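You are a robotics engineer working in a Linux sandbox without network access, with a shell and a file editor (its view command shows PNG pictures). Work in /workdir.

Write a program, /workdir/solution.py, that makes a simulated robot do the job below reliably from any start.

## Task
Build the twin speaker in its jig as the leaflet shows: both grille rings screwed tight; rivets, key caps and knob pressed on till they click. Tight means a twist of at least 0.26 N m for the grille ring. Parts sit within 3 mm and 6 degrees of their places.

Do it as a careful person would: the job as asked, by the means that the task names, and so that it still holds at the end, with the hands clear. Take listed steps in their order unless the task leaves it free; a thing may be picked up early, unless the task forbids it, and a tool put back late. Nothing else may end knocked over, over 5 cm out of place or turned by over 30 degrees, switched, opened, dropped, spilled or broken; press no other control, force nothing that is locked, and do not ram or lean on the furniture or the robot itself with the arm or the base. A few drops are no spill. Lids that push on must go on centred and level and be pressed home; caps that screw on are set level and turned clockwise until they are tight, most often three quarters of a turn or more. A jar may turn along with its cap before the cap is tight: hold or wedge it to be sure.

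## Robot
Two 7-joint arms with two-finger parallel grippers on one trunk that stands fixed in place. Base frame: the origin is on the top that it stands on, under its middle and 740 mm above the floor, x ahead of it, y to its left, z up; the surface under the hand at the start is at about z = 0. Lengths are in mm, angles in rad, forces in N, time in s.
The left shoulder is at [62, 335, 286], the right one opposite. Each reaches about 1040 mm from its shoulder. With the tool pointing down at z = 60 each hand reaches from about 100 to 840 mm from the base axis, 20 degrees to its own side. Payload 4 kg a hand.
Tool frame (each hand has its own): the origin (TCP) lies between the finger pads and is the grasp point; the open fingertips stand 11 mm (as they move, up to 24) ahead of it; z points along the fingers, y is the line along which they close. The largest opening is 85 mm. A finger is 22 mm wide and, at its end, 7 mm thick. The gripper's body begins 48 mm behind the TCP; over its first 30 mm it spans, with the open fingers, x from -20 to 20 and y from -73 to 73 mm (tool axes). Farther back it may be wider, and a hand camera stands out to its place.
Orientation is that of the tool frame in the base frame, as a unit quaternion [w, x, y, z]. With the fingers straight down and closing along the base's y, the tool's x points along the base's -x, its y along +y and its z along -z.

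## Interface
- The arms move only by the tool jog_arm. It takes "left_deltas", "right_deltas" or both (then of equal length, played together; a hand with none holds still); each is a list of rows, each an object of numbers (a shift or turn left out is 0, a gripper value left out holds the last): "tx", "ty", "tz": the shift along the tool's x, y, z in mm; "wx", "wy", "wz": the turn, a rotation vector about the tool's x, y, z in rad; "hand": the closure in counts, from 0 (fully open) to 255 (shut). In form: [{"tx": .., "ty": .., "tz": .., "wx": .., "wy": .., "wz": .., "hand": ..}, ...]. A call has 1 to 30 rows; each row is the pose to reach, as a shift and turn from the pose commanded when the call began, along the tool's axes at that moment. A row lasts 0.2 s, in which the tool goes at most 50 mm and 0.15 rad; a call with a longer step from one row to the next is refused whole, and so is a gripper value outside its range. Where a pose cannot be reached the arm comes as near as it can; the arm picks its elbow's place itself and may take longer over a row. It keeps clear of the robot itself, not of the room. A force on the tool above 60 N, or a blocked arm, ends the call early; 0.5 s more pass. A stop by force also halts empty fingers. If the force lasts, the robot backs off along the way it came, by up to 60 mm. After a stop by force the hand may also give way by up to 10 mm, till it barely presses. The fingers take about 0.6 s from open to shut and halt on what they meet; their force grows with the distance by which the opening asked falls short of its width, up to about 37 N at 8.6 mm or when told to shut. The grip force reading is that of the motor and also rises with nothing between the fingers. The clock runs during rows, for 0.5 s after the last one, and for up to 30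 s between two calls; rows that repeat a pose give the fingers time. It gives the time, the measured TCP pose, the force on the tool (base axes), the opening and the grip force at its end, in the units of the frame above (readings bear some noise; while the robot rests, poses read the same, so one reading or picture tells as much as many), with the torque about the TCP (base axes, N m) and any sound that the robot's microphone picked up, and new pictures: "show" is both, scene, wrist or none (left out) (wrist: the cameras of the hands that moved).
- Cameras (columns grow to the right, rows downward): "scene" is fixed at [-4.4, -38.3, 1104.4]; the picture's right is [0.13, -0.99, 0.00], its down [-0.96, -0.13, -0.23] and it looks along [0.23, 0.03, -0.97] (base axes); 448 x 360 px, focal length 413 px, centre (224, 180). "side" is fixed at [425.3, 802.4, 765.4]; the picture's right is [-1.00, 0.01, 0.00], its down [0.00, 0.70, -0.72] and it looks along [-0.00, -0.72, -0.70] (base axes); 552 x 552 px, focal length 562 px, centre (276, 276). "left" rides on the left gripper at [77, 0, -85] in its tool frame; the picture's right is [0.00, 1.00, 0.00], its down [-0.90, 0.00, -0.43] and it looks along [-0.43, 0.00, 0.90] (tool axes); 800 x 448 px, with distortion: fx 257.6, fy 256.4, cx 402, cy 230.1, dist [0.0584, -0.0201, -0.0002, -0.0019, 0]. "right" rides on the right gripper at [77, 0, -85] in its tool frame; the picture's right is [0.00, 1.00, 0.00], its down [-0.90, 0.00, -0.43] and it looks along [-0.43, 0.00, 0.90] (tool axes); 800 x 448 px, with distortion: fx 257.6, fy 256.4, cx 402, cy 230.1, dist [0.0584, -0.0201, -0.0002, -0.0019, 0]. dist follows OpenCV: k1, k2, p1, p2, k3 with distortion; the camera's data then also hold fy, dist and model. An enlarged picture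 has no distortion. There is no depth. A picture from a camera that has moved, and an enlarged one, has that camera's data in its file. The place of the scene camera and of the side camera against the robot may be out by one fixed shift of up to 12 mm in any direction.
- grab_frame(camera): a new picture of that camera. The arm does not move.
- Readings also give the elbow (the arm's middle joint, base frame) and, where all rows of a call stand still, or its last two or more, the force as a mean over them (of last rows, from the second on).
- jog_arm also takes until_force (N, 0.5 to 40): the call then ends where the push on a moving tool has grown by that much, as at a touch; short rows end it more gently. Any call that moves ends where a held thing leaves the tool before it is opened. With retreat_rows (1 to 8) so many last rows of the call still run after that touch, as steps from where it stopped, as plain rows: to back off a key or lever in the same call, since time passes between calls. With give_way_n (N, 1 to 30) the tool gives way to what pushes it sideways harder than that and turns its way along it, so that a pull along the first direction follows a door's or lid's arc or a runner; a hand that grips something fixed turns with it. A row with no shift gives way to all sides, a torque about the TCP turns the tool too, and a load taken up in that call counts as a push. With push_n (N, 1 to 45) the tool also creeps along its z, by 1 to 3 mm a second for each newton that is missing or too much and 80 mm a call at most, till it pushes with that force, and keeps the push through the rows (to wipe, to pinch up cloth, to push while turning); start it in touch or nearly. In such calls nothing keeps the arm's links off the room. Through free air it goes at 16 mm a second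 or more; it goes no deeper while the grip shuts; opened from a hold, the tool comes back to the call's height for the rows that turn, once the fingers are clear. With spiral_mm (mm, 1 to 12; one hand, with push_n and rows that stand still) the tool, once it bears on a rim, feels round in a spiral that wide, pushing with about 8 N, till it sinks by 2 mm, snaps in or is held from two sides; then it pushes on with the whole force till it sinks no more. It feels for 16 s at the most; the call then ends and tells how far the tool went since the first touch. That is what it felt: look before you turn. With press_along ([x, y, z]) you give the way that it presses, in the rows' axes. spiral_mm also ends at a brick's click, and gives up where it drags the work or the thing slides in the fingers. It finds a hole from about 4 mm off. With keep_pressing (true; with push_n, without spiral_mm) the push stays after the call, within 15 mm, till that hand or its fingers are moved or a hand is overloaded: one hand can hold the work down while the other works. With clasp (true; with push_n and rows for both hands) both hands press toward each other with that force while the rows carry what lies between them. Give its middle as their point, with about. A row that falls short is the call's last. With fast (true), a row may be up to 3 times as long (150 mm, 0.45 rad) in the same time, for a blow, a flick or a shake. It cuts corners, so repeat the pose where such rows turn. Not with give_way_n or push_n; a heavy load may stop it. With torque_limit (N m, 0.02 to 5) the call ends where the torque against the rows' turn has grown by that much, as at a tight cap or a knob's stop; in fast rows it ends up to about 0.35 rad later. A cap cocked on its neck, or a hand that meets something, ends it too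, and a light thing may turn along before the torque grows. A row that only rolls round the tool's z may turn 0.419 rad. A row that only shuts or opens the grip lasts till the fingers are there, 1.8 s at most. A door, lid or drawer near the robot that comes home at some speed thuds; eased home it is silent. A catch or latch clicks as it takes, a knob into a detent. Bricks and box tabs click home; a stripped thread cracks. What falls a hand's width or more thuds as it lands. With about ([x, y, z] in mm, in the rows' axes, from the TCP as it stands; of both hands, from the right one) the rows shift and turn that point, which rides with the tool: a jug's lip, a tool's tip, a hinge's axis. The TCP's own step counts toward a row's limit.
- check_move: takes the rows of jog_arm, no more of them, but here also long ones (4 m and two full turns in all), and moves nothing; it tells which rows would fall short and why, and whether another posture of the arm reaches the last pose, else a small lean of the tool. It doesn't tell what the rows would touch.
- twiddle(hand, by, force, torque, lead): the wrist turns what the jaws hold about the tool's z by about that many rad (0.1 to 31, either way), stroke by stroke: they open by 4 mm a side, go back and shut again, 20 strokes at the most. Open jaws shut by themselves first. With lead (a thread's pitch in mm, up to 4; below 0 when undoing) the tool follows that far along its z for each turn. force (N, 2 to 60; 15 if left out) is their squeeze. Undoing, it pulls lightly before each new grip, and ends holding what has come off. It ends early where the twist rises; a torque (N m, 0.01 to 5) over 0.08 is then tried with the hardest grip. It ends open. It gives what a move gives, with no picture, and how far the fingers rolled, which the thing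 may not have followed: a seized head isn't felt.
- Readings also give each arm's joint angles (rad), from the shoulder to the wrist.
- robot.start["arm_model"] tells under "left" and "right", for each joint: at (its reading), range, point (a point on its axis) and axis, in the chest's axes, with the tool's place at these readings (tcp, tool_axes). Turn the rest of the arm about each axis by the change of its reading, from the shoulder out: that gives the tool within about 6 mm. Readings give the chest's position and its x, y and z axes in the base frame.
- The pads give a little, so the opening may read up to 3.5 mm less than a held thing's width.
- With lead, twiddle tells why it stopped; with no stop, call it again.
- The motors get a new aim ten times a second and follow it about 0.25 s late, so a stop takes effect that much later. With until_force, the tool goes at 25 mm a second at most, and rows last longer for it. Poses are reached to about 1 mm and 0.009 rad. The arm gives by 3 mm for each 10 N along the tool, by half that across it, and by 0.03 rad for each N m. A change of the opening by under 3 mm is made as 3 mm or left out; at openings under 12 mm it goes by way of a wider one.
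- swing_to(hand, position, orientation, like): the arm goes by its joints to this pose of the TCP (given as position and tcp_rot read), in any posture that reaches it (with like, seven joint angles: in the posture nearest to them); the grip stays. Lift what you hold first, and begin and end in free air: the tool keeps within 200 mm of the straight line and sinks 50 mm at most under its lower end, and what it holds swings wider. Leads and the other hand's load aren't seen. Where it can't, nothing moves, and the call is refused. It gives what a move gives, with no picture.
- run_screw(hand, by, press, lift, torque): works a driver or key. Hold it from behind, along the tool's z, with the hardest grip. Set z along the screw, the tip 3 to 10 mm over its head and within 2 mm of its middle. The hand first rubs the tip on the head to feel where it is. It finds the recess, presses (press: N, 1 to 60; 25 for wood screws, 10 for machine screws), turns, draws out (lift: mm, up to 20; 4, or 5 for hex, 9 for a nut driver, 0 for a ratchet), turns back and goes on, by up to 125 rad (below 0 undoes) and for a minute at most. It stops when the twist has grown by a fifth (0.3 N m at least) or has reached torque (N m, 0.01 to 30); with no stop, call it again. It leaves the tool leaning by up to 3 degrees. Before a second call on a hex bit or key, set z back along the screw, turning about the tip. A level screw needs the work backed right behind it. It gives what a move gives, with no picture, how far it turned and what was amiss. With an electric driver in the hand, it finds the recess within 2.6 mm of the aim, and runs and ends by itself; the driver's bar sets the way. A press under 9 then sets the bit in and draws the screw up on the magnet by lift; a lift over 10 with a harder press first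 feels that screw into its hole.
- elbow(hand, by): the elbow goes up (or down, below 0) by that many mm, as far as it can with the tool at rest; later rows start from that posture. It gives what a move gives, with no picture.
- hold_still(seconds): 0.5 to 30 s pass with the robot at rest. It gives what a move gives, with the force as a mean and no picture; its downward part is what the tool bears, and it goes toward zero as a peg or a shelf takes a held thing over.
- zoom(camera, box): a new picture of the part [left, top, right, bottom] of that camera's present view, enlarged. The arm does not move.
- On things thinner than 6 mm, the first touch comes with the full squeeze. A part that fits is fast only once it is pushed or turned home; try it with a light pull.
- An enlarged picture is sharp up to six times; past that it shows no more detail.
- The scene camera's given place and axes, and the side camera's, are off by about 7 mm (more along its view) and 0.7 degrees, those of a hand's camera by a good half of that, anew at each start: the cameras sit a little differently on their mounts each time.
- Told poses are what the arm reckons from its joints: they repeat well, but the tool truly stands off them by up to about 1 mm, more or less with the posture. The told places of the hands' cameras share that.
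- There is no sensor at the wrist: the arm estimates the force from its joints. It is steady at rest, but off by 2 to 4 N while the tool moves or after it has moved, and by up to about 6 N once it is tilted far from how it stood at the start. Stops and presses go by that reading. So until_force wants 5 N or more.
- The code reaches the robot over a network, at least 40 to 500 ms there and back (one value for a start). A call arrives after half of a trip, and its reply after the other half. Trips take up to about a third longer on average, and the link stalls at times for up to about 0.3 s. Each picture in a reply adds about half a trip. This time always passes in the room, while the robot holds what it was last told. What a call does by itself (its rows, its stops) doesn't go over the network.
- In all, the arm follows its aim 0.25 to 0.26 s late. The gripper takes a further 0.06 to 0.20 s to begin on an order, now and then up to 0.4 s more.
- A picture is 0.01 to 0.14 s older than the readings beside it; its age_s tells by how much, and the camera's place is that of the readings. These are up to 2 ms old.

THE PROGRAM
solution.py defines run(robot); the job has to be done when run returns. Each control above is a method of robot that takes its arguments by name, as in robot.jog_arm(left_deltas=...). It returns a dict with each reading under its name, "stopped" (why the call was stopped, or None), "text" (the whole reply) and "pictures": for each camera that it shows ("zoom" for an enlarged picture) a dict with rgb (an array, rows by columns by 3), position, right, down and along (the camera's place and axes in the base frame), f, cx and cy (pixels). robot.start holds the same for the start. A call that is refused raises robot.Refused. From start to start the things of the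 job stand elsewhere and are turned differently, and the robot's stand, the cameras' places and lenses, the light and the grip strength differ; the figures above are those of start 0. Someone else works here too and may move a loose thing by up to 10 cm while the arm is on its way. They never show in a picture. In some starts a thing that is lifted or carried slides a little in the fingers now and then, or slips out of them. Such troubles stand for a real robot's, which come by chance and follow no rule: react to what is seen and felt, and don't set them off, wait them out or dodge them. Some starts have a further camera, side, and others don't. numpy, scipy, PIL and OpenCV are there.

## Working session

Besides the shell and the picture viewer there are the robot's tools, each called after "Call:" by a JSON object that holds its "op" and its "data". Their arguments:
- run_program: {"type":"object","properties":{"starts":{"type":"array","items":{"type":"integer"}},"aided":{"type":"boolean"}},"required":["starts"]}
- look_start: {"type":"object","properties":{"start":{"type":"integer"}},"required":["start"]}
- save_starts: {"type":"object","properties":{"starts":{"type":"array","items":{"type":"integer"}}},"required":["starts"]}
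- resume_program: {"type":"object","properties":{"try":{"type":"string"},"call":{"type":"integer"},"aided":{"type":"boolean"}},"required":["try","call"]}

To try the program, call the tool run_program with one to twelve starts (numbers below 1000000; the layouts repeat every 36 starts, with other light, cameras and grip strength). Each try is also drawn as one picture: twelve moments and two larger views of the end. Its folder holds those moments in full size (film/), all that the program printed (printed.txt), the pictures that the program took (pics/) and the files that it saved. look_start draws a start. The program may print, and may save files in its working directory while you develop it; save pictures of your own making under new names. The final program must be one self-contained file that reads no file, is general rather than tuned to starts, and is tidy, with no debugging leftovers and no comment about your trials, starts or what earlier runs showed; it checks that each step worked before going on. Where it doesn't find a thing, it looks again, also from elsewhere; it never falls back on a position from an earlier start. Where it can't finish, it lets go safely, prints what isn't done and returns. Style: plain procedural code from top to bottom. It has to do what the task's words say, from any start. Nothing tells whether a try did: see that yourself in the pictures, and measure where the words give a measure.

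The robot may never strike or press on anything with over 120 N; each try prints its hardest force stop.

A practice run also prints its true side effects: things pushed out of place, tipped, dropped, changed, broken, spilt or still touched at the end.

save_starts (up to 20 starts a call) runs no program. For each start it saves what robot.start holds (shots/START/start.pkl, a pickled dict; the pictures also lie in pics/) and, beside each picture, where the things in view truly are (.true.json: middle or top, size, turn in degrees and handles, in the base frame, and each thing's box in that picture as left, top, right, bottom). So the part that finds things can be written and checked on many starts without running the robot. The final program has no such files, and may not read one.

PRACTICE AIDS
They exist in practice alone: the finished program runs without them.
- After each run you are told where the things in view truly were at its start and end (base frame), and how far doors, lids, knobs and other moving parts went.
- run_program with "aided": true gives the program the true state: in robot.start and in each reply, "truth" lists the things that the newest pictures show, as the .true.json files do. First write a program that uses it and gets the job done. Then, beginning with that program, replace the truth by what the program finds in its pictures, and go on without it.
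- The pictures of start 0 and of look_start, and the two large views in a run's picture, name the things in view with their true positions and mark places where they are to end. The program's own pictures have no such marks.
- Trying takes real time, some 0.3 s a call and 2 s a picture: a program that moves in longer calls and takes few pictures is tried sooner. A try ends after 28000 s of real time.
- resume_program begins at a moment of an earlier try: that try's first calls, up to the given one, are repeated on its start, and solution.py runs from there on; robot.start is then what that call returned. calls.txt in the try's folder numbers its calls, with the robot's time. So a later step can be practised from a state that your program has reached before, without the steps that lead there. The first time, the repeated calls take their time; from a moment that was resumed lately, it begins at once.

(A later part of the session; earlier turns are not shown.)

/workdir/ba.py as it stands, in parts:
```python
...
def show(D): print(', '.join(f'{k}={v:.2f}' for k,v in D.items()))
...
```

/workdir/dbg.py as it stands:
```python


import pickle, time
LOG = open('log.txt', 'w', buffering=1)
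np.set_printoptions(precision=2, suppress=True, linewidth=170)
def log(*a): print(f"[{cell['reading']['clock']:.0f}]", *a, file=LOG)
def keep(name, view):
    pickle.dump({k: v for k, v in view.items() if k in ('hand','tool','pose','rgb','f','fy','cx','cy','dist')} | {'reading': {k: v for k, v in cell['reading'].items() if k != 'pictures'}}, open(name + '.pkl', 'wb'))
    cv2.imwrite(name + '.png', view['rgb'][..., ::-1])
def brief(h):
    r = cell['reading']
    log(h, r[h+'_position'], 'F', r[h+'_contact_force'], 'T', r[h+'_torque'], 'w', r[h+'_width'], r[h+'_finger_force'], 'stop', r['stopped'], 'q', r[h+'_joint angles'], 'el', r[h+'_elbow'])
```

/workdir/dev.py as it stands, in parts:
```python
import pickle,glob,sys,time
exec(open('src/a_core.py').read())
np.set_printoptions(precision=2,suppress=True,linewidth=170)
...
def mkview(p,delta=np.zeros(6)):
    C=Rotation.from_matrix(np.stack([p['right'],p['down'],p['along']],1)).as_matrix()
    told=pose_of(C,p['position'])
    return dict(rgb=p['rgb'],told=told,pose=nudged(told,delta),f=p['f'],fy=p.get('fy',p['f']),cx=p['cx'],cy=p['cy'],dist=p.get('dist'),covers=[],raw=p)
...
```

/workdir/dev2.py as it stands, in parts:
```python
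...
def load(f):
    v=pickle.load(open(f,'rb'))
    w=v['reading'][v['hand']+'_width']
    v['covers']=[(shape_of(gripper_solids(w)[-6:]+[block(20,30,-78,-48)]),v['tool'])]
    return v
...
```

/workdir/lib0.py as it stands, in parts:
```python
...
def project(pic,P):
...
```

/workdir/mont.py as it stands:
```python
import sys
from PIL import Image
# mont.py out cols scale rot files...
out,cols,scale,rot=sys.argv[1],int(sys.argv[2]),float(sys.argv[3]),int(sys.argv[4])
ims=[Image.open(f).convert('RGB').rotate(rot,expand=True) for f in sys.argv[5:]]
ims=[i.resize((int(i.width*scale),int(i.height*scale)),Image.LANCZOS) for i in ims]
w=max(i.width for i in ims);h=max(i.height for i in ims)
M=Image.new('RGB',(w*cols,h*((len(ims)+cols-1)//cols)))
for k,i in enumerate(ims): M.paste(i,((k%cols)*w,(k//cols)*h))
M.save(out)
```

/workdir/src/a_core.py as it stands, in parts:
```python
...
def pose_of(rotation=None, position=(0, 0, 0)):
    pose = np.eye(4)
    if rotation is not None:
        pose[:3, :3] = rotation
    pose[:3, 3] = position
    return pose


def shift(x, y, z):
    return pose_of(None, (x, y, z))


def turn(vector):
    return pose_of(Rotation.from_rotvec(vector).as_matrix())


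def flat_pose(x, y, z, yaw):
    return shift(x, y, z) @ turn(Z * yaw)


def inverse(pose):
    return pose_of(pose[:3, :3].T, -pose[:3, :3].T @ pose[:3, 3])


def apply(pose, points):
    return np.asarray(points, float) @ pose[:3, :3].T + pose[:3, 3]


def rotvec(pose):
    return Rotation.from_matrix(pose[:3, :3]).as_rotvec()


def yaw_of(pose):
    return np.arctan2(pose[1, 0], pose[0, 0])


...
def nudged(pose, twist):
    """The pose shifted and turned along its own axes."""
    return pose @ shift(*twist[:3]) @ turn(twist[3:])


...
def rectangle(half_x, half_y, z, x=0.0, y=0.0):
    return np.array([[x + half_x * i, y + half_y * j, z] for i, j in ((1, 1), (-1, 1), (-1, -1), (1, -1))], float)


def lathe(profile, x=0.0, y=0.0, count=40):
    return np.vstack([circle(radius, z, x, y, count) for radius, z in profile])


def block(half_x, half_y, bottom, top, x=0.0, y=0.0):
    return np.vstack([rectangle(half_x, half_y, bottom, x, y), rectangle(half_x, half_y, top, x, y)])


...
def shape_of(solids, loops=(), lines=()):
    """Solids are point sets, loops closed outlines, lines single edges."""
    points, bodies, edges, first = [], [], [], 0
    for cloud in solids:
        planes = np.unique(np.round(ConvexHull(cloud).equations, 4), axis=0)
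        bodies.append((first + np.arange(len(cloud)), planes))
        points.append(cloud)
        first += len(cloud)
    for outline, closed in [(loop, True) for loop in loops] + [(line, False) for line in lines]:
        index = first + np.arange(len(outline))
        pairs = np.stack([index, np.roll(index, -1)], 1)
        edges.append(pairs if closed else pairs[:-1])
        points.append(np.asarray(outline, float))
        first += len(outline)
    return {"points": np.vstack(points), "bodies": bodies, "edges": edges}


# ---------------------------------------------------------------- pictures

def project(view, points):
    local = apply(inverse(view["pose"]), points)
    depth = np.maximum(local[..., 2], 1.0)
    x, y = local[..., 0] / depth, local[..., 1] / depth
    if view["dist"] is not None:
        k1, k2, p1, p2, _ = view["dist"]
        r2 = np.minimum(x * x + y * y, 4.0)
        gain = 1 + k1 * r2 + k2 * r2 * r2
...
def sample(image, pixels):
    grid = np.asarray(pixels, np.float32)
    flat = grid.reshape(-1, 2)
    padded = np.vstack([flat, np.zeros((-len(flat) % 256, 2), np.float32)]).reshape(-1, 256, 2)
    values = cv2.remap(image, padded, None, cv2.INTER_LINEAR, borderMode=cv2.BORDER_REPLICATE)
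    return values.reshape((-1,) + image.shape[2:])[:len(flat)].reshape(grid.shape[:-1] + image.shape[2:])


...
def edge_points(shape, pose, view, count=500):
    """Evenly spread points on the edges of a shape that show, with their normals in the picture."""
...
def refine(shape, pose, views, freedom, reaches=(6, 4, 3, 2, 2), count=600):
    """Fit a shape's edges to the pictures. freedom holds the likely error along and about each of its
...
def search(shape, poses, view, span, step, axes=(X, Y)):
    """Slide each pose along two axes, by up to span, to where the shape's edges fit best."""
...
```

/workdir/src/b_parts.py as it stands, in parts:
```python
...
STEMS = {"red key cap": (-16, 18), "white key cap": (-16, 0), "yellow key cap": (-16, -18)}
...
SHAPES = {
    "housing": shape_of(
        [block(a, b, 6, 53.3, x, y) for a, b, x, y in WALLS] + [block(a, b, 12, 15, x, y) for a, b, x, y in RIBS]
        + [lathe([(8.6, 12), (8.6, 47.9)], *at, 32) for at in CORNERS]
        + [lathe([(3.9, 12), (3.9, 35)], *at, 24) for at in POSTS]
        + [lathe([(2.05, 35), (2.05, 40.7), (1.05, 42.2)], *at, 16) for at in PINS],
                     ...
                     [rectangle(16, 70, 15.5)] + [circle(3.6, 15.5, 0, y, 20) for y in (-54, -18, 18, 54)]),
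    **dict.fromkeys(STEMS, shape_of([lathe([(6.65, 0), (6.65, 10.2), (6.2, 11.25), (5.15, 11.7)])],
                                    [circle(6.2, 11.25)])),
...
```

View /workdir/v/a.png

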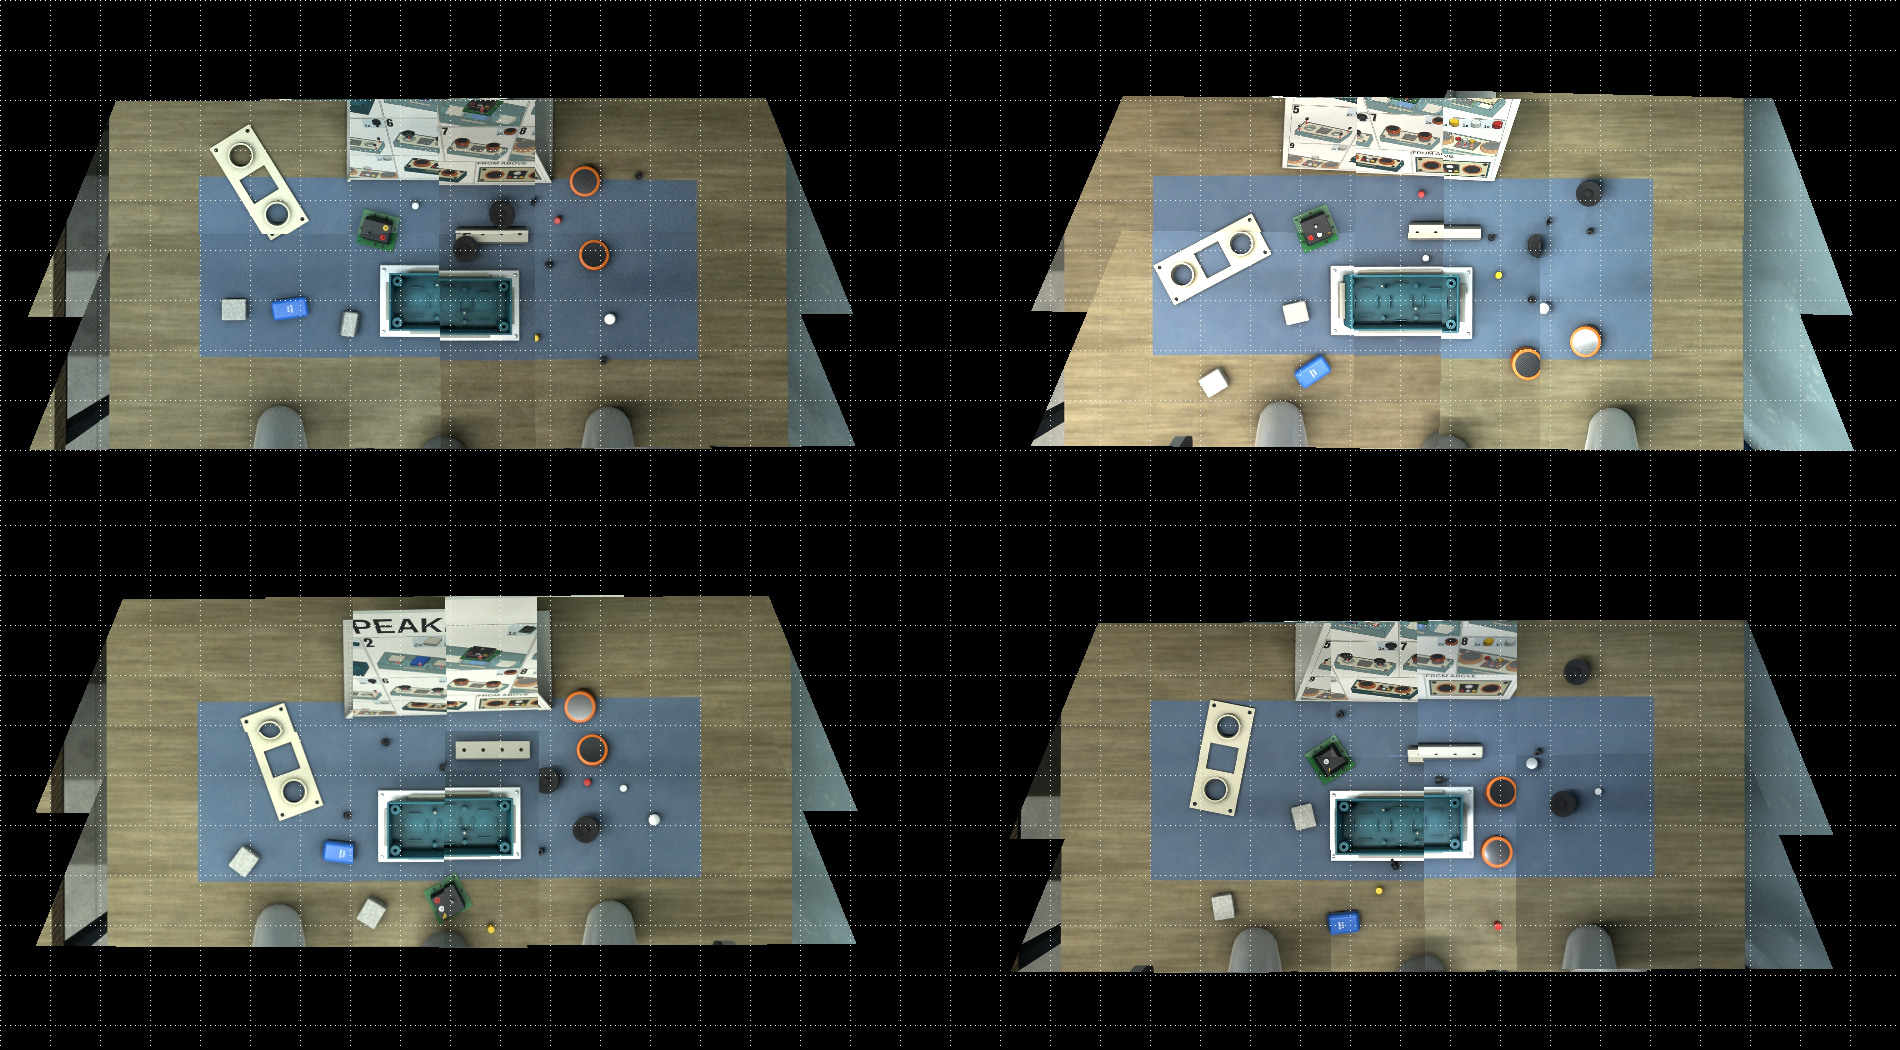

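```bash
cd /workdir && python3 mont.py v/a.png 2 1 180 runs/010_start3/s_left[03].png runs/010_start3/s_right[03].png runs/004_start0/leaf.png start0/pics/000_right.png
```

```text
(no output)
```

View /workdir/v/a.png

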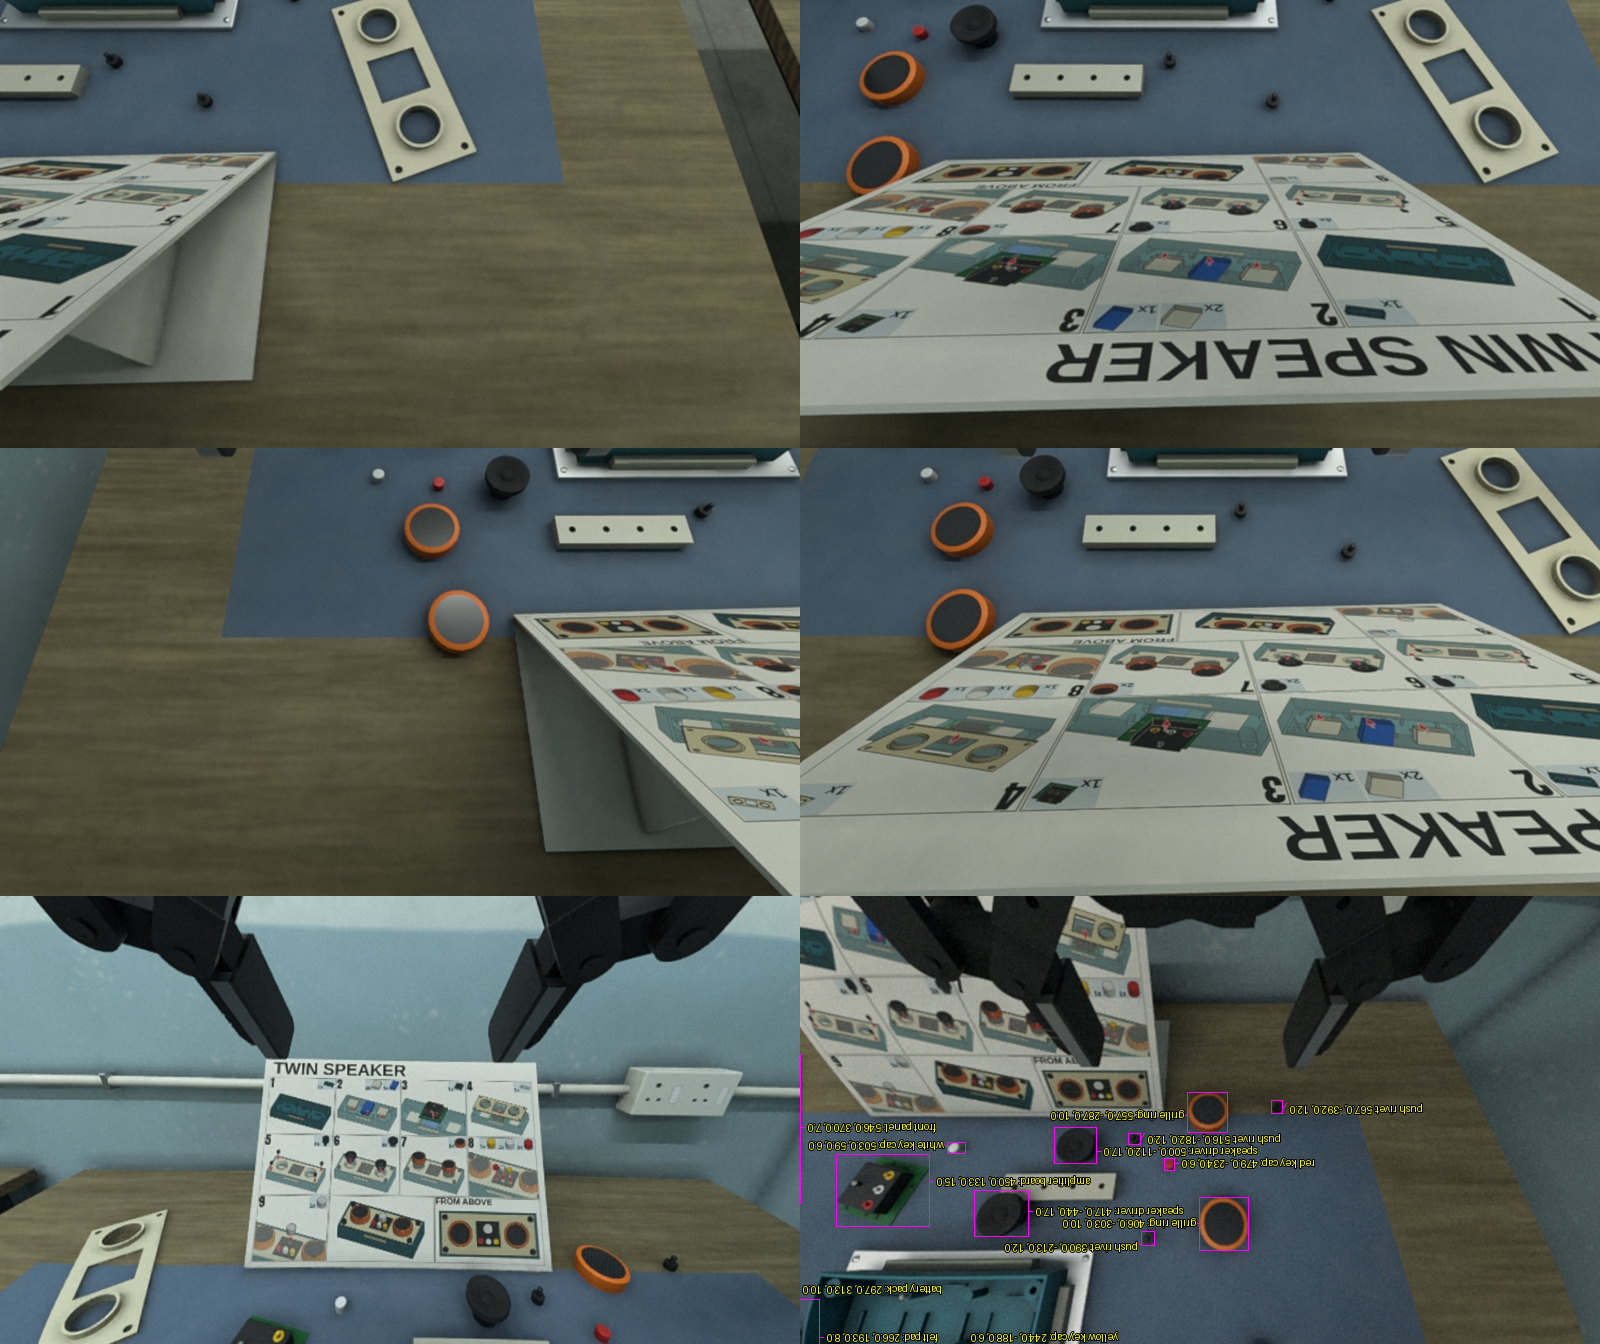

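```bash
cd /workdir && cat > t5.py <<'EOF'
from dev2 import *
import dev
def ground(v,px,z=0):
    px=np.array([799-px[0],447-px[1]])
    return least_squares(lambda x:project(v,np.r_[x,z])-px,[500,0]).x
V={n:load(f'runs/010_start3/s_{n}.pkl') for n in('left0','left3','right0','right3')}
print(ground(V['left0'],(277,152)),ground(V['left0'],(252,380)),ground(V['left3'],(145,160)),ground(V['left3'],(558,152)),ground(V['right0'],(513,167)),ground(V['right0'],(545,404)),ground(V['right3'],(222,165)),ground(V['right3'],(645,155)))
v=dev.mkview(dev.load('runs/004_start0/leaf.pkl'),np.array([-2.31,-.57,3.64,-.0023,-.0087,-.0151]))
px=np.array([799,447])-np.array([(267,163),(536,167),(246,373),(552,375)])
def pts(x):
    X_,Y_,a,w,d,h=x
    return apply(flat_pose(X_,Y_,0,a),[(d,w,h),(d,-w,h),(0,w,2),(0,-w,2)])
r=least_squares(lambda x:(project(v,pts(x))-px).ravel(),[550,0,0,200,150,250]); print(r.x,r.fun)
print('far edge',ground(v,(150,275)),ground(v,(620,280)))
s=dev.load('shots/0/start.pkl'); v=dev.mkview(s['pictures']['right'])
print(ground(v,(1400-800,1002-896)),ground(v,(1200-800,1004-896)))
EOF
python3 t5.py
```

```text
[473.66 201.25] [671.02 204.15] [ 483.99 -222.68] [476.34 206.83] [ 490.3  -213.28] [ 688.22 -209.89] [ 491.03 -222.78] [479.83 216.33]
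[552.26 -13.68   0.01 211.1  150.02 265.  ] [ 0.25  0.26  0.24 -0.26 -0.23  0.1  -0.2  -0.11]
far edge [783.1 526.2] [ 791.32 -506.46]
[ 788.64 -642.46] [ 791.86 -275.66]
```

```bash
cd /workdir && python3 - <<'EOF'
s=open('src/a_core.py').read()
s=s.replace('''    return {"points": np.vstack(points), "bodies": bodies, "edges": edges}
''','''    return {"points": np.vstack(points), "bodies": bodies, "edges": edges}


def joined(pieces):
    """One shape made of (shape, pose) pairs."""
    whole, first = {"points": np.vstack([apply(pose, shape["points"]) for shape, pose in pieces]), "bodies": [], "edges": []}, 0
    for shape, pose in pieces:
        whole["bodies"] += [(index + first, planes @ inverse(pose)) for index, planes in shape["bodies"]]
        whole["edges"] += [pairs + first for pairs in shape["edges"]]
        first += len(shape["points"])
    return whole
''')
open('src/a_core.py','w').write(s)
s=open('src/b_parts.py').read()
s=s.replace('''    **dict.fromkeys(STEMS''','''    "jig": shape_of([block(70, 140, 0, 7), block(57, 75, 7, 22), block(35, 122, 7, 22)]),
    "leaflet": shape_of([np.vstack([block(3, 211, 0, 2, 3), block(2, 211, 262, 265, 152)]), block(99, 207, 0, 2, 99),
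                         np.vstack([block(90, 150, 0, 2, 100), block(2, 150, 190, 200, 120)])]),
    **dict.fromkeys(STEMS''')
open('src/b_parts.py','w').write(s)
EOF
cat > src/c_motion.py <<'EOF'


# ---------------------------------------------------------------- the robot

HANDS = ("left", "right")
SIDE = {"left": 1, "right": -1}
DOWN = turn(Y * np.pi)
UPPER_ARM, FOREARM, WRIST = 420.9, 314.4, 309.5
MOUNT = pose_of(Rotation.from_matrix([[0, -0.9015, -0.4328], [1, 0, 0], [0, -0.4328, 0.9015]]).as_matrix(), (77, 0, -85))

cell = {}


def other(hand):
    return HANDS[hand == "left"]


def read(hand, name):
    return cell["reading"][f"{hand}_{name}"]


def tool(hand):
    w, x, y, z = read(hand, "tcp_rot")
    return pose_of(Rotation.from_quat([x, y, z, w]).as_matrix(), read(hand, "position"))


def shoulder(hand):
    return np.array(cell["robot"].start["arm_model"][hand]["point"][0]) * [1, 1, 0] + cell["reading"]["chest position"]


def pointing_down(point, yaw, lean=0.0):
    return flat_pose(*point, yaw) @ turn(Y * lean) @ DOWN


def raised(pose, by):
    return shift(0, 0, by) @ pose


def joints_for(hand, pose):
    """The joint angles for a tool pose with the elbow up, or None where a joint has too little room left."""
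    wrist = apply(pose, -WRIST * Z) - shoulder(hand)
    bend = np.arccos(np.clip((wrist @ wrist - UPPER_ARM ** 2 - FOREARM ** 2) / (2 * UPPER_ARM * FOREARM), -1, 1))
    bearing = np.arctan2(wrist[1], wrist[0])
    slope = np.arctan2(np.hypot(*wrist[:2]), wrist[2]) - np.arctan2(FOREARM * np.sin(bend), UPPER_ARM + FOREARM * np.cos(bend))
    local = (inverse(turn(Z * bearing) @ turn(Y * (slope + bend))) @ pose)[:3, :3]
    twist, nod, roll = np.arctan2(local[1, 2], local[0, 2]), np.arccos(np.clip(local[2, 2], -1, 1)), np.arctan2(-local[2, 1], local[2, 0])
    if not (0.45 < bend < 2.48 and 0.15 < nod < 1.97 and abs(twist) < 2.8 and abs(roll) < 2.85 and abs(bearing) < 2.4):
        return None
    return np.array([-SIDE[hand] * bearing, slope, 0, bend, SIDE[hand] * twist, nod, SIDE[hand] * roll])


def tool_at(hand, joints):
    pose = shift(*shoulder(hand)) @ turn(Z * -SIDE[hand] * joints[0])
    for length, nod, twist in zip((UPPER_ARM, FOREARM, WRIST), joints[1::2], joints[2::2]):
        pose = pose @ turn(Y * nod) @ flat_pose(0, 0, length, SIDE[hand] * twist)
    return pose @ turn(Z * np.pi)


def tip_of(width):
    """How far the fingertips stand ahead of the TCP at this opening."""
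    return np.sqrt(57.5 ** 2 - (width / 2 - 5.7) ** 2) - 33.1


def counts_of(width):
    return float(np.interp(width, [0, 6, 12.1, 18.2, 34.9, 52.3, 85.2], [255, 240, 220, 200, 150, 100, 0]))


def note(hand, reading, aim=None):
    """Rows count from the pose last commanded, which isn't told: it is reckoned from the moves,
    and held to the mean of the readings."""
    cell["reading"] = reading
    error = np.eye(4) if aim is None else inverse(aim) @ tool(hand)
    error = np.r_[error[:3, 3], rotvec(error)]
    if aim is None or reading["stopped"] or np.linalg.norm(error * [1, 1, 1, 120, 120, 120]) > 2.5:
        cell["aim"][hand], cell["samples"][hand] = tool(hand), 0
    else:
        cell["samples"][hand] += 1
        cell["aim"][hand] = nudged(aim, error / min(cell["samples"][hand], 6))
    return reading


def move(hand, pose, width=None, rests=0, **options):
    """Go straight to a pose, and stay there for some more rows."""
    step = inverse(cell["aim"][hand]) @ pose
    step = np.r_[step[:3, 3], rotvec(step)]
    count = int(max(np.linalg.norm(step[:3]) / 25, np.linalg.norm(step[3:]) / 0.14)) + 1
    rows = [dict(zip(("tx", "ty", "tz", "wx", "wy", "wz"), map(float, step * min(k / count, 1))))
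            for k in range(1, count + rests + 1)]
    if width is not None:
        rows = [dict(row, hand=counts_of(width)) for row in rows]
    return note(hand, cell["robot"].jog_arm(**{hand + "_deltas": rows}, **options), None if "push_n" in options else pose)


def set_fingers(hand, width):
    move(hand, cell["aim"][hand], width)
    return read(hand, "width")


def swing(hand, pose):
    x, y, z, w = map(float, Rotation.from_matrix(pose[:3, :3]).as_quat())
    reading = cell["robot"].swing_to(hand=hand, position=pose[:3, 3].tolist(), orientation=[w, x, y, z],
                                     like=joints_for(hand, pose).tolist())
    cell["samples"][hand] = 1
    return note(hand, reading, pose)


# ---------------------------------------------------------------- room to move

def gripper_solids(width):
    """Wrist, cameras, palm, and each finger's links, bone and pad, as pairs of rectangles in the tool's frame."""
    tip, gap = tip_of(width), width / 2
    solids = [block(44, 44, -350, -100), block(32, 46, -125, -75, 70), block(22, 30, -135, -85, -42),
              block(30, 48, -190, -140, 65), block(38, 38, -100, -78), block(20, 73, -95, -62), block(20, 30, -62, -48)]
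    for side in (1, -1):
        solids += [np.vstack([rectangle(20, 36, -62, 0, side * 36), rectangle(20, 16, tip - 48, 0, side * (gap + 16))]),
                   np.vstack([rectangle(20, 16, tip - 48, 0, side * (gap + 16)), rectangle(13, 8, tip - 37, 0, side * (gap + 8))]),
                   np.vstack([rectangle(8, 5, tip - 38, 0, side * (gap + 10)), rectangle(8, 1, tip - 4, 0, side * (gap + 7))]),
                   block(11, 3.4, tip - 38, tip - 4, 0, side * (gap + 3.4)),
                   np.vstack([rectangle(11, 3.4, tip - 4, 0, side * (gap + 3.4)), rectangle(8, 3.4, tip, 0, side * (gap + 3.4))])]
    return solids


def gripper_points(width):
    """Points all over the gripper's surface, closest on the fingers."""
    clouds = []
    for solid in gripper_solids(width):
        corners = solid[[2, 3, 1, 0, 6, 7, 5, 4]].reshape(2, 2, 2, 3)
        spacing = np.interp(solid[:, 2].max(), [-100, -40, 0], [22, 9, 4])
        shares = [np.linspace(0, 1, int(size / spacing) + 2) for size in np.ptp(solid, axis=0)[::-1]]
        cloud = np.einsum("ai,bj,ck,ijkd->abcd", *(np.stack([1 - s, s], 1) for s in shares), corners)
        skin = np.ones(cloud.shape[:3], bool)
        skin[1:-1, 1:-1, 1:-1] = False
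        clouds.append(cloud[skin])
    return np.vstack(clouds)


def robot_pieces():
    """The arms' bases and the camera post between them."""
    base = shape_of([lathe([(48, 0), (48, 200)], count=20), lathe([(62, 200), (62, 345)], count=20)])
    post = shape_of([lathe([(52, 0), (52, 70)], count=20), block(85, 32, 60, 125, -20), block(60, 35, 125, 1000, -25)])
    return [(base, shift(*shoulder(hand)[:2], 0)) for hand in HANDS] + [(post, np.eye(4))]


def pieces_of(things):
    return [(SHAPES[thing["kind"]], thing["pose"]) for thing in things]


def obstacles(hand, leaving_out=None):
    """All that this hand has to keep clear of, as convex solids with their bounds."""
    pieces = cell["room"] + pieces_of(t for t in cell["fixed"] + cell["built"] + cell["loose"] if t is not leaving_out)
    whole = joined(pieces + [(shape_of([block(110, 85, -400, 25)]), tool(other(hand)))])
    bounds = np.array([[whole["points"][index].min(0), whole["points"][index].max(0)] for index, _ in whole["bodies"]])
    return bounds, [planes for _, planes in whole["bodies"]]


def clearance(points, solids, enough=25.0):
    """The least distance from the points to the solids, as far as it is under enough."""
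    bounds, planes = solids
    for k in np.flatnonzero(np.all((bounds[:, 0] < points.max(0) + enough) & (bounds[:, 1] > points.min(0) - enough), 1)):
        near = points[np.all((points > bounds[k, 0] - enough) & (points < bounds[k, 1] + enough), 1)]
        if len(near):
            enough = min(enough, max((near @ planes[k][:, :3].T + planes[k][:, 3]).max(1).min(), 0))
    return enough


def route_to(hand, pose):
    """The lowest clear way to a pose: up, across by the joints, and down. None where there is none."""
    points, solids = gripper_points(read(hand, "width"))[::3], obstacles(hand)
    if cell["held"][hand]:
        points = np.vstack([points, apply(cell["held"][hand]["grip"], SHAPES[cell["held"][hand]["kind"]]["points"])])
    for height in (70, 100, 130, 170, 220, 280, 345):
        ends = [raised(end, max(height - end[2, 3], 0)) for end in (tool(hand), pose)]
        first, last = (joints_for(hand, end) for end in ends)
        if first is not None and last is not None:
            way = [tool_at(hand, first + s * (last - first)) for s in np.linspace(0, 1, int(np.abs(last - first).max() / 0.07) + 2)]
            if all(clearance(apply(step, points), solids, 20) >= 20 for step in way):
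                return ends
    return None


def travel(hand, pose):
    """Go to a pose by a clear way. Tells whether the hand got there."""
    ends = route_to(hand, pose)
    if ends is None:
        return False
    if ends[0][2, 3] > tool(hand)[2, 3] + 2 and move(hand, ends[0])["stopped"]:
        return False
    try:
        if swing(hand, ends[1])["stopped"]:
            return False
    except cell["robot"].Refused:
        return False
    if ends[1][2, 3] > pose[2, 3]:
        move(hand, pose)
    return np.linalg.norm(tool(hand)[:3, 3] - pose[:3, 3]) < 4


def rest_pose(hand):
    return pointing_down(shoulder(hand) * [1, 1, 0] + [340, 130 * SIDE[hand], 345], np.pi)


def park(hand):
    return np.linalg.norm(tool(hand)[:3, 3] - rest_pose(hand)[:3, 3]) < 10 or travel(hand, rest_pose(hand))
EOF
cat > src/d_look.py <<'EOF'


# ---------------------------------------------------------------- the hand cameras

def finger_shape(width):
    """The finger pads as the hand's camera sees them."""
    tip, angles = tip_of(width), np.linspace(0, np.pi / 2, 6)
    corner = np.stack([6.8 + 4.2 * np.cos(angles), tip - 6 + 6 * np.sin(angles)], 1)
    outline = np.vstack([[[11, tip - 37.4]], corner, (corner * [-1, 1])[::-1], [[-11, tip - 37.4]]])
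    solids, lines = [], []
    for side in (1, -1):
        inner, seam, outer = (np.insert(outline, 1, side * (width / 2 + depth), 1) for depth in (0, 1.44, 6.53))
        solids.append(np.vstack([inner, outer]))
        lines += [seam[:7], outer[:7], np.array([seam[0], outer[0]])]
    return shape_of(solids, (), lines)


def view_from(hand, picture):
    return {"hand": hand, "tool": tool(hand), "pose": tool(hand) @ cell["mount"][hand], "rgb": picture["rgb"],
            "f": picture["f"], "fy": picture.get("fy", picture["f"]), "cx": picture["cx"], "cy": picture["cy"],
            "dist": picture.get("dist"), "covers": [(shape_of(gripper_solids(read(hand, "width"))[6:]), tool(hand))]}


def enlarge(hand, middle, power):
    half = np.array([400, 224]) / np.clip(power, 1, 6)
    middle = np.clip(middle, half, [800, 448] - half)
    box = [float(v) for v in np.r_[middle - half, middle + half]]
    return view_from(hand, cell["robot"].zoom(camera=hand, box=box)["pictures"]["zoom"])


def look(hand, points, margin):
    """An enlarged picture that holds these points, with a margin in mm round them."""
    lens = view_from(hand, cell["robot"].start["pictures"][hand])
    around = margin * np.array([X, -X, Y, -Y]) @ lens["pose"][:3, :3].T
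    pixels = project(lens, (np.reshape(points, (-1, 1, 3)) + around).reshape(-1, 3))
    low, high = np.clip(pixels.min(0), 0, [800, 448]), np.clip(pixels.max(0), 0, [800, 448])
    return enlarge(hand, (low + high) / 2, np.min([800, 448] / np.maximum(high - low, 1)))


def looking_at(point, distance, yaw, lean=0.0):
    """The tool pose whose camera sees the point straight along the tool's z."""
    return pointing_down(point, yaw, lean) @ shift(-77, 0, 85 - distance)


def points_of(thing):
    return apply(thing["pose"], SHAPES[thing["kind"]]["points"])


def sighting(shape, pose, view, freedom):
    """Fit a shape, and give some of its points with the pixels where they show."""
    pose, found = refine(shape, pose, [view], freedom, (8, 6, 4, 3, 2, 2))
    points = edge_points(shape, pose, view, 120)[0]
    return {"view": view, "points": points, "pixels": project(view, apply(pose, points)), "found": found}


def solve_mount(housings, fingers, housing):
    """The camera's place on the hand, and the housing's, that explain all sightings best."""
    def errors(x):
        mount, place = nudged(MOUNT, x[:6]), nudged(housing, [*x[6:9], 0, 0, x[9]])
        gaps = [project(dict(s["view"], pose=s["view"]["tool"] @ mount), apply(place, s["points"])) - s["pixels"] for s in housings]
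        gaps += [project(dict(s["view"], pose=mount), s["points"]) - s["pixels"] for s in fingers]
        return np.r_[np.vstack(gaps).ravel(), x[:6] / [1, 1, 1, 0.002, 0.002, 0.002], 3 * place[2, 3]]

    x = least_squares(errors, np.zeros(10), x_scale=[1, 1, 1, 0.01, 0.01, 0.01, 1, 1, 1, 0.01], loss="soft_l1").x
    return nudged(MOUNT, x[:6]), nudged(housing, [*x[6:9], 0, 0, x[9]])


def calibrate(hand):
    """Learn how the camera sits on the hand, from the housing seen from several sides and from the fingers."""
    housing, shape = cell["housing"], SHAPES["housing"]
    toward = housing["pose"][:3, 3] - shoulder(hand)
    housings, finger_views = [], []
    for roll, distance in ((-2.3, 340), (-0.9, 230), (0.7, 340), (2.3, 230), (0, 280), (1.5, 280)):
        pose = looking_at(apply(housing["pose"], 35 * Z), distance, np.arctan2(toward[1], toward[0]) + np.pi + roll) @ shift(25, 0, 0)
        if len(housings) < 4 and travel(hand, pose):
            view = look(hand, points_of(housing), 15)
            seen = sighting(shape, search(shape, [housing["pose"]], view, 20, 2), view, [5, 5, 5, 0.01, 0.01, 0.01])
            if seen["found"] > 0.55:
                housings.append(seen)
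                if len(housings) % 2:
                    finger_views.append(look(hand, apply(tool(hand), finger_shape(85.2)["points"]), 4))
    if len(housings) < 3:
        return False
    mount, place = solve_mount(housings, [], housing["pose"])
    fingers = []
    for view in finger_views:
        view = dict(view, pose=mount, covers=[])
        pose = search(finger_shape(85.2), [shift(0, 0, z) for z in (-2, 0, 2)], view, 3, 0.5)
        fingers.append(sighting(finger_shape(85.2), pose, view, [2, 2, 2, 0.005, 0.005, 0.005]))
    cell["mount"][hand], housing["pose"] = solve_mount(housings, [s for s in fingers if s["found"] > 0.5], place)
    log('calib', hand, [round(s['found'],2) for s in housings+fingers], (inverse(MOUNT)@mount)[:3,3], (inverse(MOUNT)@cell['mount'][hand])[:3,3], 1e3*rotvec(inverse(MOUNT)@cell['mount'][hand]), place[:3,3], housing['pose'][:3,3], yaw_of(housing['pose']))  #DBG
    return True
EOF
cat > x2.py <<'EOF'
def begin(robot):
    cell.clear()
    cell.update(robot=robot, reading=robot.start, mount=dict.fromkeys(HANDS, MOUNT), samples=dict.fromkeys(HANDS, 1),
                held=dict.fromkeys(HANDS), fixed=[], built=[], loose=[])
    cell["aim"] = {hand: tool(hand) for hand in HANDS}
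    cell["room"] = robot_pieces()
def run(robot):
    begin(robot)
    for h in HANDS:
        move(h, raised(tool(h), 345-tool(h)[2,3])); r=swing(h, rest_pose(h)); brief(h); log(r['text'][:300], joints_for(h, rest_pose(h)), tool_at(h, np.array(read(h,'joint angles')))[:3,3])
    views=[]
    for h in HANDS:
        for i,(x,y) in enumerate([(330,330),(600,330),(560,60),(330,60)]):
            ok=travel(h, looking_at((x, y*SIDE[h], 0), 430, np.pi)); brief(h); log(ok)
            views.append(enlarge(h, (400, 140), 1.6)); keep(f's_{h}{i}', views[-1])
        if h=='left':
            v=views[-1]
            c=v['rgb'].astype(float)+5
            teal=((c[...,1]>1.35*c[...,0])&(c[...,1]>0.82*c[...,2])).astype(np.uint8)
            g=np.stack(np.meshgrid(np.arange(100,500,2.),np.arange(-300,400,2.),[40.],indexing='ij'),-1)[:,:,0]
            m=cv2.blur(sample(teal.astype(np.float32),project(v,g)),(115,50)); i,j=np.unravel_index(m.argmax(),m.shape)
            H=search(SHAPES['housing'],[flat_pose(*g[i,j,:2],0,0)],v,30,2.); H,q=refine(SHAPES['housing'],H,[v],[3,3,0,0,0,.02])
            log('housing',H[:3,3],q)
            cell['housing']={'kind':'housing','pose':H}; cell['fixed']=[cell['housing']]
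        t=time.time(); log(calibrate(h), time.time()-t)
        park(h); brief(h)
    pickle.dump((cell['mount'],cell['housing']),open('cal.pkl','wb'))
EOF
cat src/*.py dbg.py x2.py > solution.py && python3 -c "exec(open('solution.py').read())"
```

```text
(no output)
```

Call:
{"op": "run_program", "data": {"starts": [0,4]}}

```text
start 0: the program ran to its end; ended at 113 s after 42 calls; force stops 0; side effects: none; picture: runs/011_start0/film.png
truly, at the start (base frame, mm): battery pack middle [297.0, 313.0, 10.0], turned -171.0 degrees; felt pad middle [266.0, 193.0, 8.0], turned -100.0 degrees; felt pad middle [294.0, 420.0, 8.0], turned -179.0 degrees; amplifier board middle [450.0, 133.0, 15.0], turned -14.0 degrees; front panel middle [546.0, 370.0, 7.0], turned 32.0 degrees; speaker driver middle [417.0, -44.0, 17.0], turned -75.0 degrees; speaker driver middle [500.0, -112.0, 17.0], turned -98.0 degrees; grille ring middle [557.0, -287.0, 10.0], turned -39.0 degrees; grille ring middle [406.0, -303.0, 10.0], turned -127.0 degrees; push rivet middle [390.0, -213.0, 12.0], turned -45.0 degrees; push rivet middle [516.0, -182.0, 12.0], turned -54.0 degrees; push rivet middle [567.0, -392.0, 12.0], turned -92.0 degrees; push rivet middle [199.0, -321.0, 12.0], turned 57.0 degrees; red key cap middle [479.0, -234.0, 6.0], turned -27.0 degrees; white key cap middle [503.0, 59.0, 6.0], turned 39.0 degrees; yellow key cap middle [244.0, -188.0, 6.0], turned -67.0 degrees
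truly, at the end (base frame, mm): battery pack middle [297.0, 313.0, 10.0], turned -171.0 degrees; felt pad middle [266.0, 193.0, 8.0], turned -100.0 degrees; felt pad middle [294.0, 420.0, 8.0], turned -179.0 degrees; amplifier board middle [450.0, 133.0, 15.0], turned -14.0 degrees; front panel middle [546.0, 370.0, 7.0], turned 32.0 degrees; speaker driver middle [417.0, -44.0, 17.0], turned -75.0 degrees; speaker driver middle [500.0, -112.0, 17.0], turned -98.0 degrees; grille ring middle [557.0, -287.0, 10.0], turned -39.0 degrees; grille ring middle [406.0, -303.0, 10.0], turned -127.0 degrees; push rivet middle [390.0, -213.0, 12.0], turned -45.0 degrees; push rivet middle [516.0, -182.0, 12.0], turned -54.0 degrees; push rivet middle [567.0, -392.0, 12.0], turned -92.0 degrees; push rivet middle [199.0, -321.0, 12.0], turned 57.0 degrees; red key cap middle [479.0, -234.0, 6.0], turned -27.0 degrees; white key cap middle [503.0, 59.0, 6.0], turned 39.0 degrees; yellow key cap middle [244.0, -188.0, 6.0], turned -67.0 degrees

start 4: the program ran to its end; ended at 108 s after 42 calls; force stops 0; side effects: none; picture: runs/011_start4/film.png
truly, at the start (base frame, mm): battery pack middle [120.0, 154.0, 10.0], turned 6.0 degrees; felt pad middle [327.0, 236.0, 8.0], turned -76.0 degrees; felt pad middle [151.0, 392.0, 8.0], turned -81.0 degrees; amplifier board middle [441.0, 181.0, 15.0], turned -147.0 degrees; front panel middle [445.0, 396.0, 7.0], turned -11.0 degrees; speaker driver middle [343.0, -284.0, 17.0], turned -62.0 degrees; speaker driver middle [607.0, -310.0, 17.0], turned 155.0 degrees; grille ring middle [254.0, -143.0, 10.0], turned 11.0 degrees; grille ring middle [368.0, -152.0, 10.0], turned 39.0 degrees; push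 rivet middle [532.0, 159.0, 12.0], turned 57.0 degrees; push rivet middle [235.0, 53.0, 10.0], turned -158.0 degrees; push rivet middle [393.0, -37.0, 7.0], turned 2.0 degrees; push rivet middle [451.0, -232.0, 12.0], turned 156.0 degrees; red key cap middle [109.0, -146.0, 6.0], turned -21.0 degrees; white key cap middle [368.0, -350.0, 6.0], turned -116.0 degrees; yellow key cap middle [183.0, 82.0, 6.0], turned 55.0 degrees
truly, at the end (base frame, mm): battery pack middle [120.0, 154.0, 10.0], turned 6.0 degrees; felt pad middle [327.0, 236.0, 8.0], turned -76.0 degrees; felt pad middle [151.0, 392.0, 8.0], turned -81.0 degrees; amplifier board middle [441.0, 181.0, 15.0], turned -147.0 degrees; front panel middle [445.0, 396.0, 7.0], turned -11.0 degrees; speaker driver middle [343.0, -284.0, 17.0], turned -62.0 degrees; speaker driver middle [607.0, -310.0, 17.0], turned 155.0 degrees; grille ring middle [254.0, -143.0, 10.0], turned 11.0 degrees; grille ring middle [368.0, -152.0, 10.0], turned 39.0 degrees; push rivet middle [532.0, 159.0, 12.0], turned 57.0 degrees; push rivet middle [235.0, 53.0, 10.0], turned -158.0 degrees; push rivet middle [393.0, -37.0, 7.0], turned 2.0 degrees; push rivet middle [451.0, -232.0, 12.0], turned 156.0 degrees; red key cap middle [109.0, -146.0, 6.0], turned -21.0 degrees; white key cap middle [368.0, -350.0, 6.0], turned -116.0 degrees; yellow key cap middle [183.0, 82.0, 6.0], turned 55.0 degrees
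```

```bash
cd /workdir && cut -c1-330 runs/011_start0/log.txt; grep calib runs/011_start4/log.txt
```

```text
[8] left [400.3, 460.2, 345.0] F [-3.7, -0.1, -0.5] T [-0.35, -0.63, -0.03] w 85.2 0.1 stop None q [-0.318, 0.127, 0.059, 1.599, -0.007, 1.417, 0.382] el [109.8, 351.8, 703.0]
[8] clock: 8.4
left_position: [400.3, 460.2, 345.0]
left_tcp_rot: [0.0, 1.0, -0.002, -0.001]
left_contact_force: [-3.7, -0.1, -0.5]
left_torque: [-0.35, -0.63, -0.03]
left_width: 85.2
left_finger_force: 0.1
left_joint angles: [-0.318, 0.127, 0.059, 1.599, -0.007, 1.417, 0.382]
left_elbow: [109.8, 351.8, [-0.37  0.13  0.    1.6   0.    1.41  0.37] [398.77 461.45 345.38]
[17] right [399.8, -459.8, 344.5] F [0.5, 0.1, 0.4] T [0.01, 0.13, -0.11] w 85.2 0.1 stop None q [-0.424, 0.129, -0.066, 1.599, 0.01, 1.414, 0.354] el [107.1, -357.1, 703.0]
[17] clock: 16.8
left_position: [400.4, 460.0, 344.9]
left_tcp_rot: [0.0, 1.0, -0.003, -0.001]
left_contact_force: [-3.7, 0.0, -0.6]
left_torque: [-0.35, -0.63, -0.03]
left_width: 85.2
left_finger_force: 0.1
left_joint angles: [-0.318, 0.129, 0.059, 1.599, -0.007, 1.417, 0.382]
left_elbow: [109.8, 351.8, [-0.37  0.13  0.    1.6   0.    1.41  0.37] [ 399.9  -461.05  344.67]
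[19] left [252.8, 330.0, 344.8] F [-0.5, -0.3, 0.0] T [0.07, -0.11, -0.03] w 85.2 0.0 stop None q [0.002, -0.288, 0.005, 1.97, 0.002, 1.461, 0.009] el [-59.0, 336.2, 689.0]
[19] True
[22] left [522.9, 330.0, 344.9] F [0.2, 2.0, -1.5] T [-0.19, -0.07, -0.15] w 85.2 0.1 stop None q [0.012, 0.365, 0.021, 1.285, -0.005, 1.494, 0.005] el [209.9, 334.2, 679.0]
[22] True
[25] left [482.9, 59.8, 345.1] F [-1.7, 1.4, 0.5] T [-0.34, -0.22, -0.18] w 85.2 0.1 stop None q [0.55, 0.464, -0.03, 1.131, 0.016, 1.548, -0.579] el [223.0, 236.2, 661.8]
[25] True
[28] left [252.3, 59.8, 344.7] F [0.3, 0.8, -0.1] T [-0.26, -0.02, -0.05] w 85.2 0.1 stop None q [0.846, 0.054, -0.11, 1.682, 0.007, 1.405, -0.958] el [78.9, 316.9, 706.0]
[28] True
[28] housing [312.09 -17.78   0.  ] 0.6365280289330922
[59] calib left [np.float64(0.67), np.float64(0.61), np.float64(0.84), np.float64(0.68), np.float64(0.88), np.float64(0.85)] [-4.43 -3.39  4.95] [-1.36 -1.4   7.94] [  0.66 -13.58  -6.21] [310.4  -10.36   0.1 ] [310.29 -10.42  -1.83] -0.007253382238742523
[59] True 32.665536642074585
[69] left [399.6, 460.6, 345.0] F [0.5, 1.9, 0.5] T [-0.4, -0.08, 0.07] w 85.2 0.1 stop None q [-0.332, 0.124, 0.049, 1.602, -0.01, 1.414, 0.386] el [107.9, 352.0, 703.1]
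[71] right [252.3, -329.4, 344.8] F [0.2, -2.8, 0.9] T [0.39, -0.18, 0.02] w 85.2 0.1 stop None q [0.0, -0.291, -0.002, 1.972, 0.003, 1.459, -0.002] el [-61.1, -334.9, 689.0]
[71] True
[74] right [523.2, -329.8, 344.6] F [-1.2, -1.5, 2.0] T [0.11, -0.13, 0.19] w 85.2 0.1 stop None q [0.012, 0.367, 0.019, 1.283, -0.003, 1.496, 0.005] el [211.0, -334.1, 678.9]
[74] True
[77] right [483.3, -59.4, 344.8] F [0.3, -1.6, 1.1] T [0.43, -0.06, 0.12] w 85.2 0.1 stop None q [0.555, 0.466, -0.023, 1.127, 0.014, 1.552, -0.576] el [224.0, -235.1, 661.9]
[77] True
[80] right [252.7, -59.6, 345.2] F [1.9, -1.4, 1.9] T [0.26, 0.28, 0.16] w 85.2 0.0 stop None q [0.89, 0.056, -0.063, 1.679, 0.005, 1.408, -0.955] el [79.1, -316.0, 706.1]
[80] True
[105] calib right [np.float64(0.88), np.float64(0.82), np.float64(0.91), np.float64(0.87), np.float64(0.88), np.float64(0.85)] [-3.43 -0.11 -2.02] [-2.03  0.73 -1.95] [13.79 -0.68 -3.13] [309.61 -10.41  -0.13] [309.61 -10.39   0.1 ] -0.0016184601294977506
[105] True 27.42403244972229
[113] right [400.3, -460.0, 345.3] F [2.8, -1.2, 0.7] T [0.27, 0.45, -0.05] w 85.2 0.0 stop None q [-0.344, 0.124, 0.03, 1.602, -0.005, 1.412, 0.377] el [107.0, -353.1, 703.1]
[56] calib left [np.float64(0.88), np.float64(0.86), np.float64(0.87), np.float64(0.92), np.float64(0.91), np.float64(0.89)] [ 4.84  1.88 -1.09] [ 4.35  1.63 -1.34] [ 7.26  1.51 -0.68] [309.82  39.51  -0.08] [309.83  39.52   0.04] -0.001707655852586271
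[101] calib right [np.float64(0.9), np.float64(0.59), np.float64(0.89), np.float64(0.88), np.float64(0.91), np.float64(0.89)] [-5.51  0.33  5.08] [-2.36 -0.17  5.48] [-0.05  0.68  2.77] [310.78  40.38   0.13] [310.79  40.54  -0.16] -8.429003054568108e-05
```

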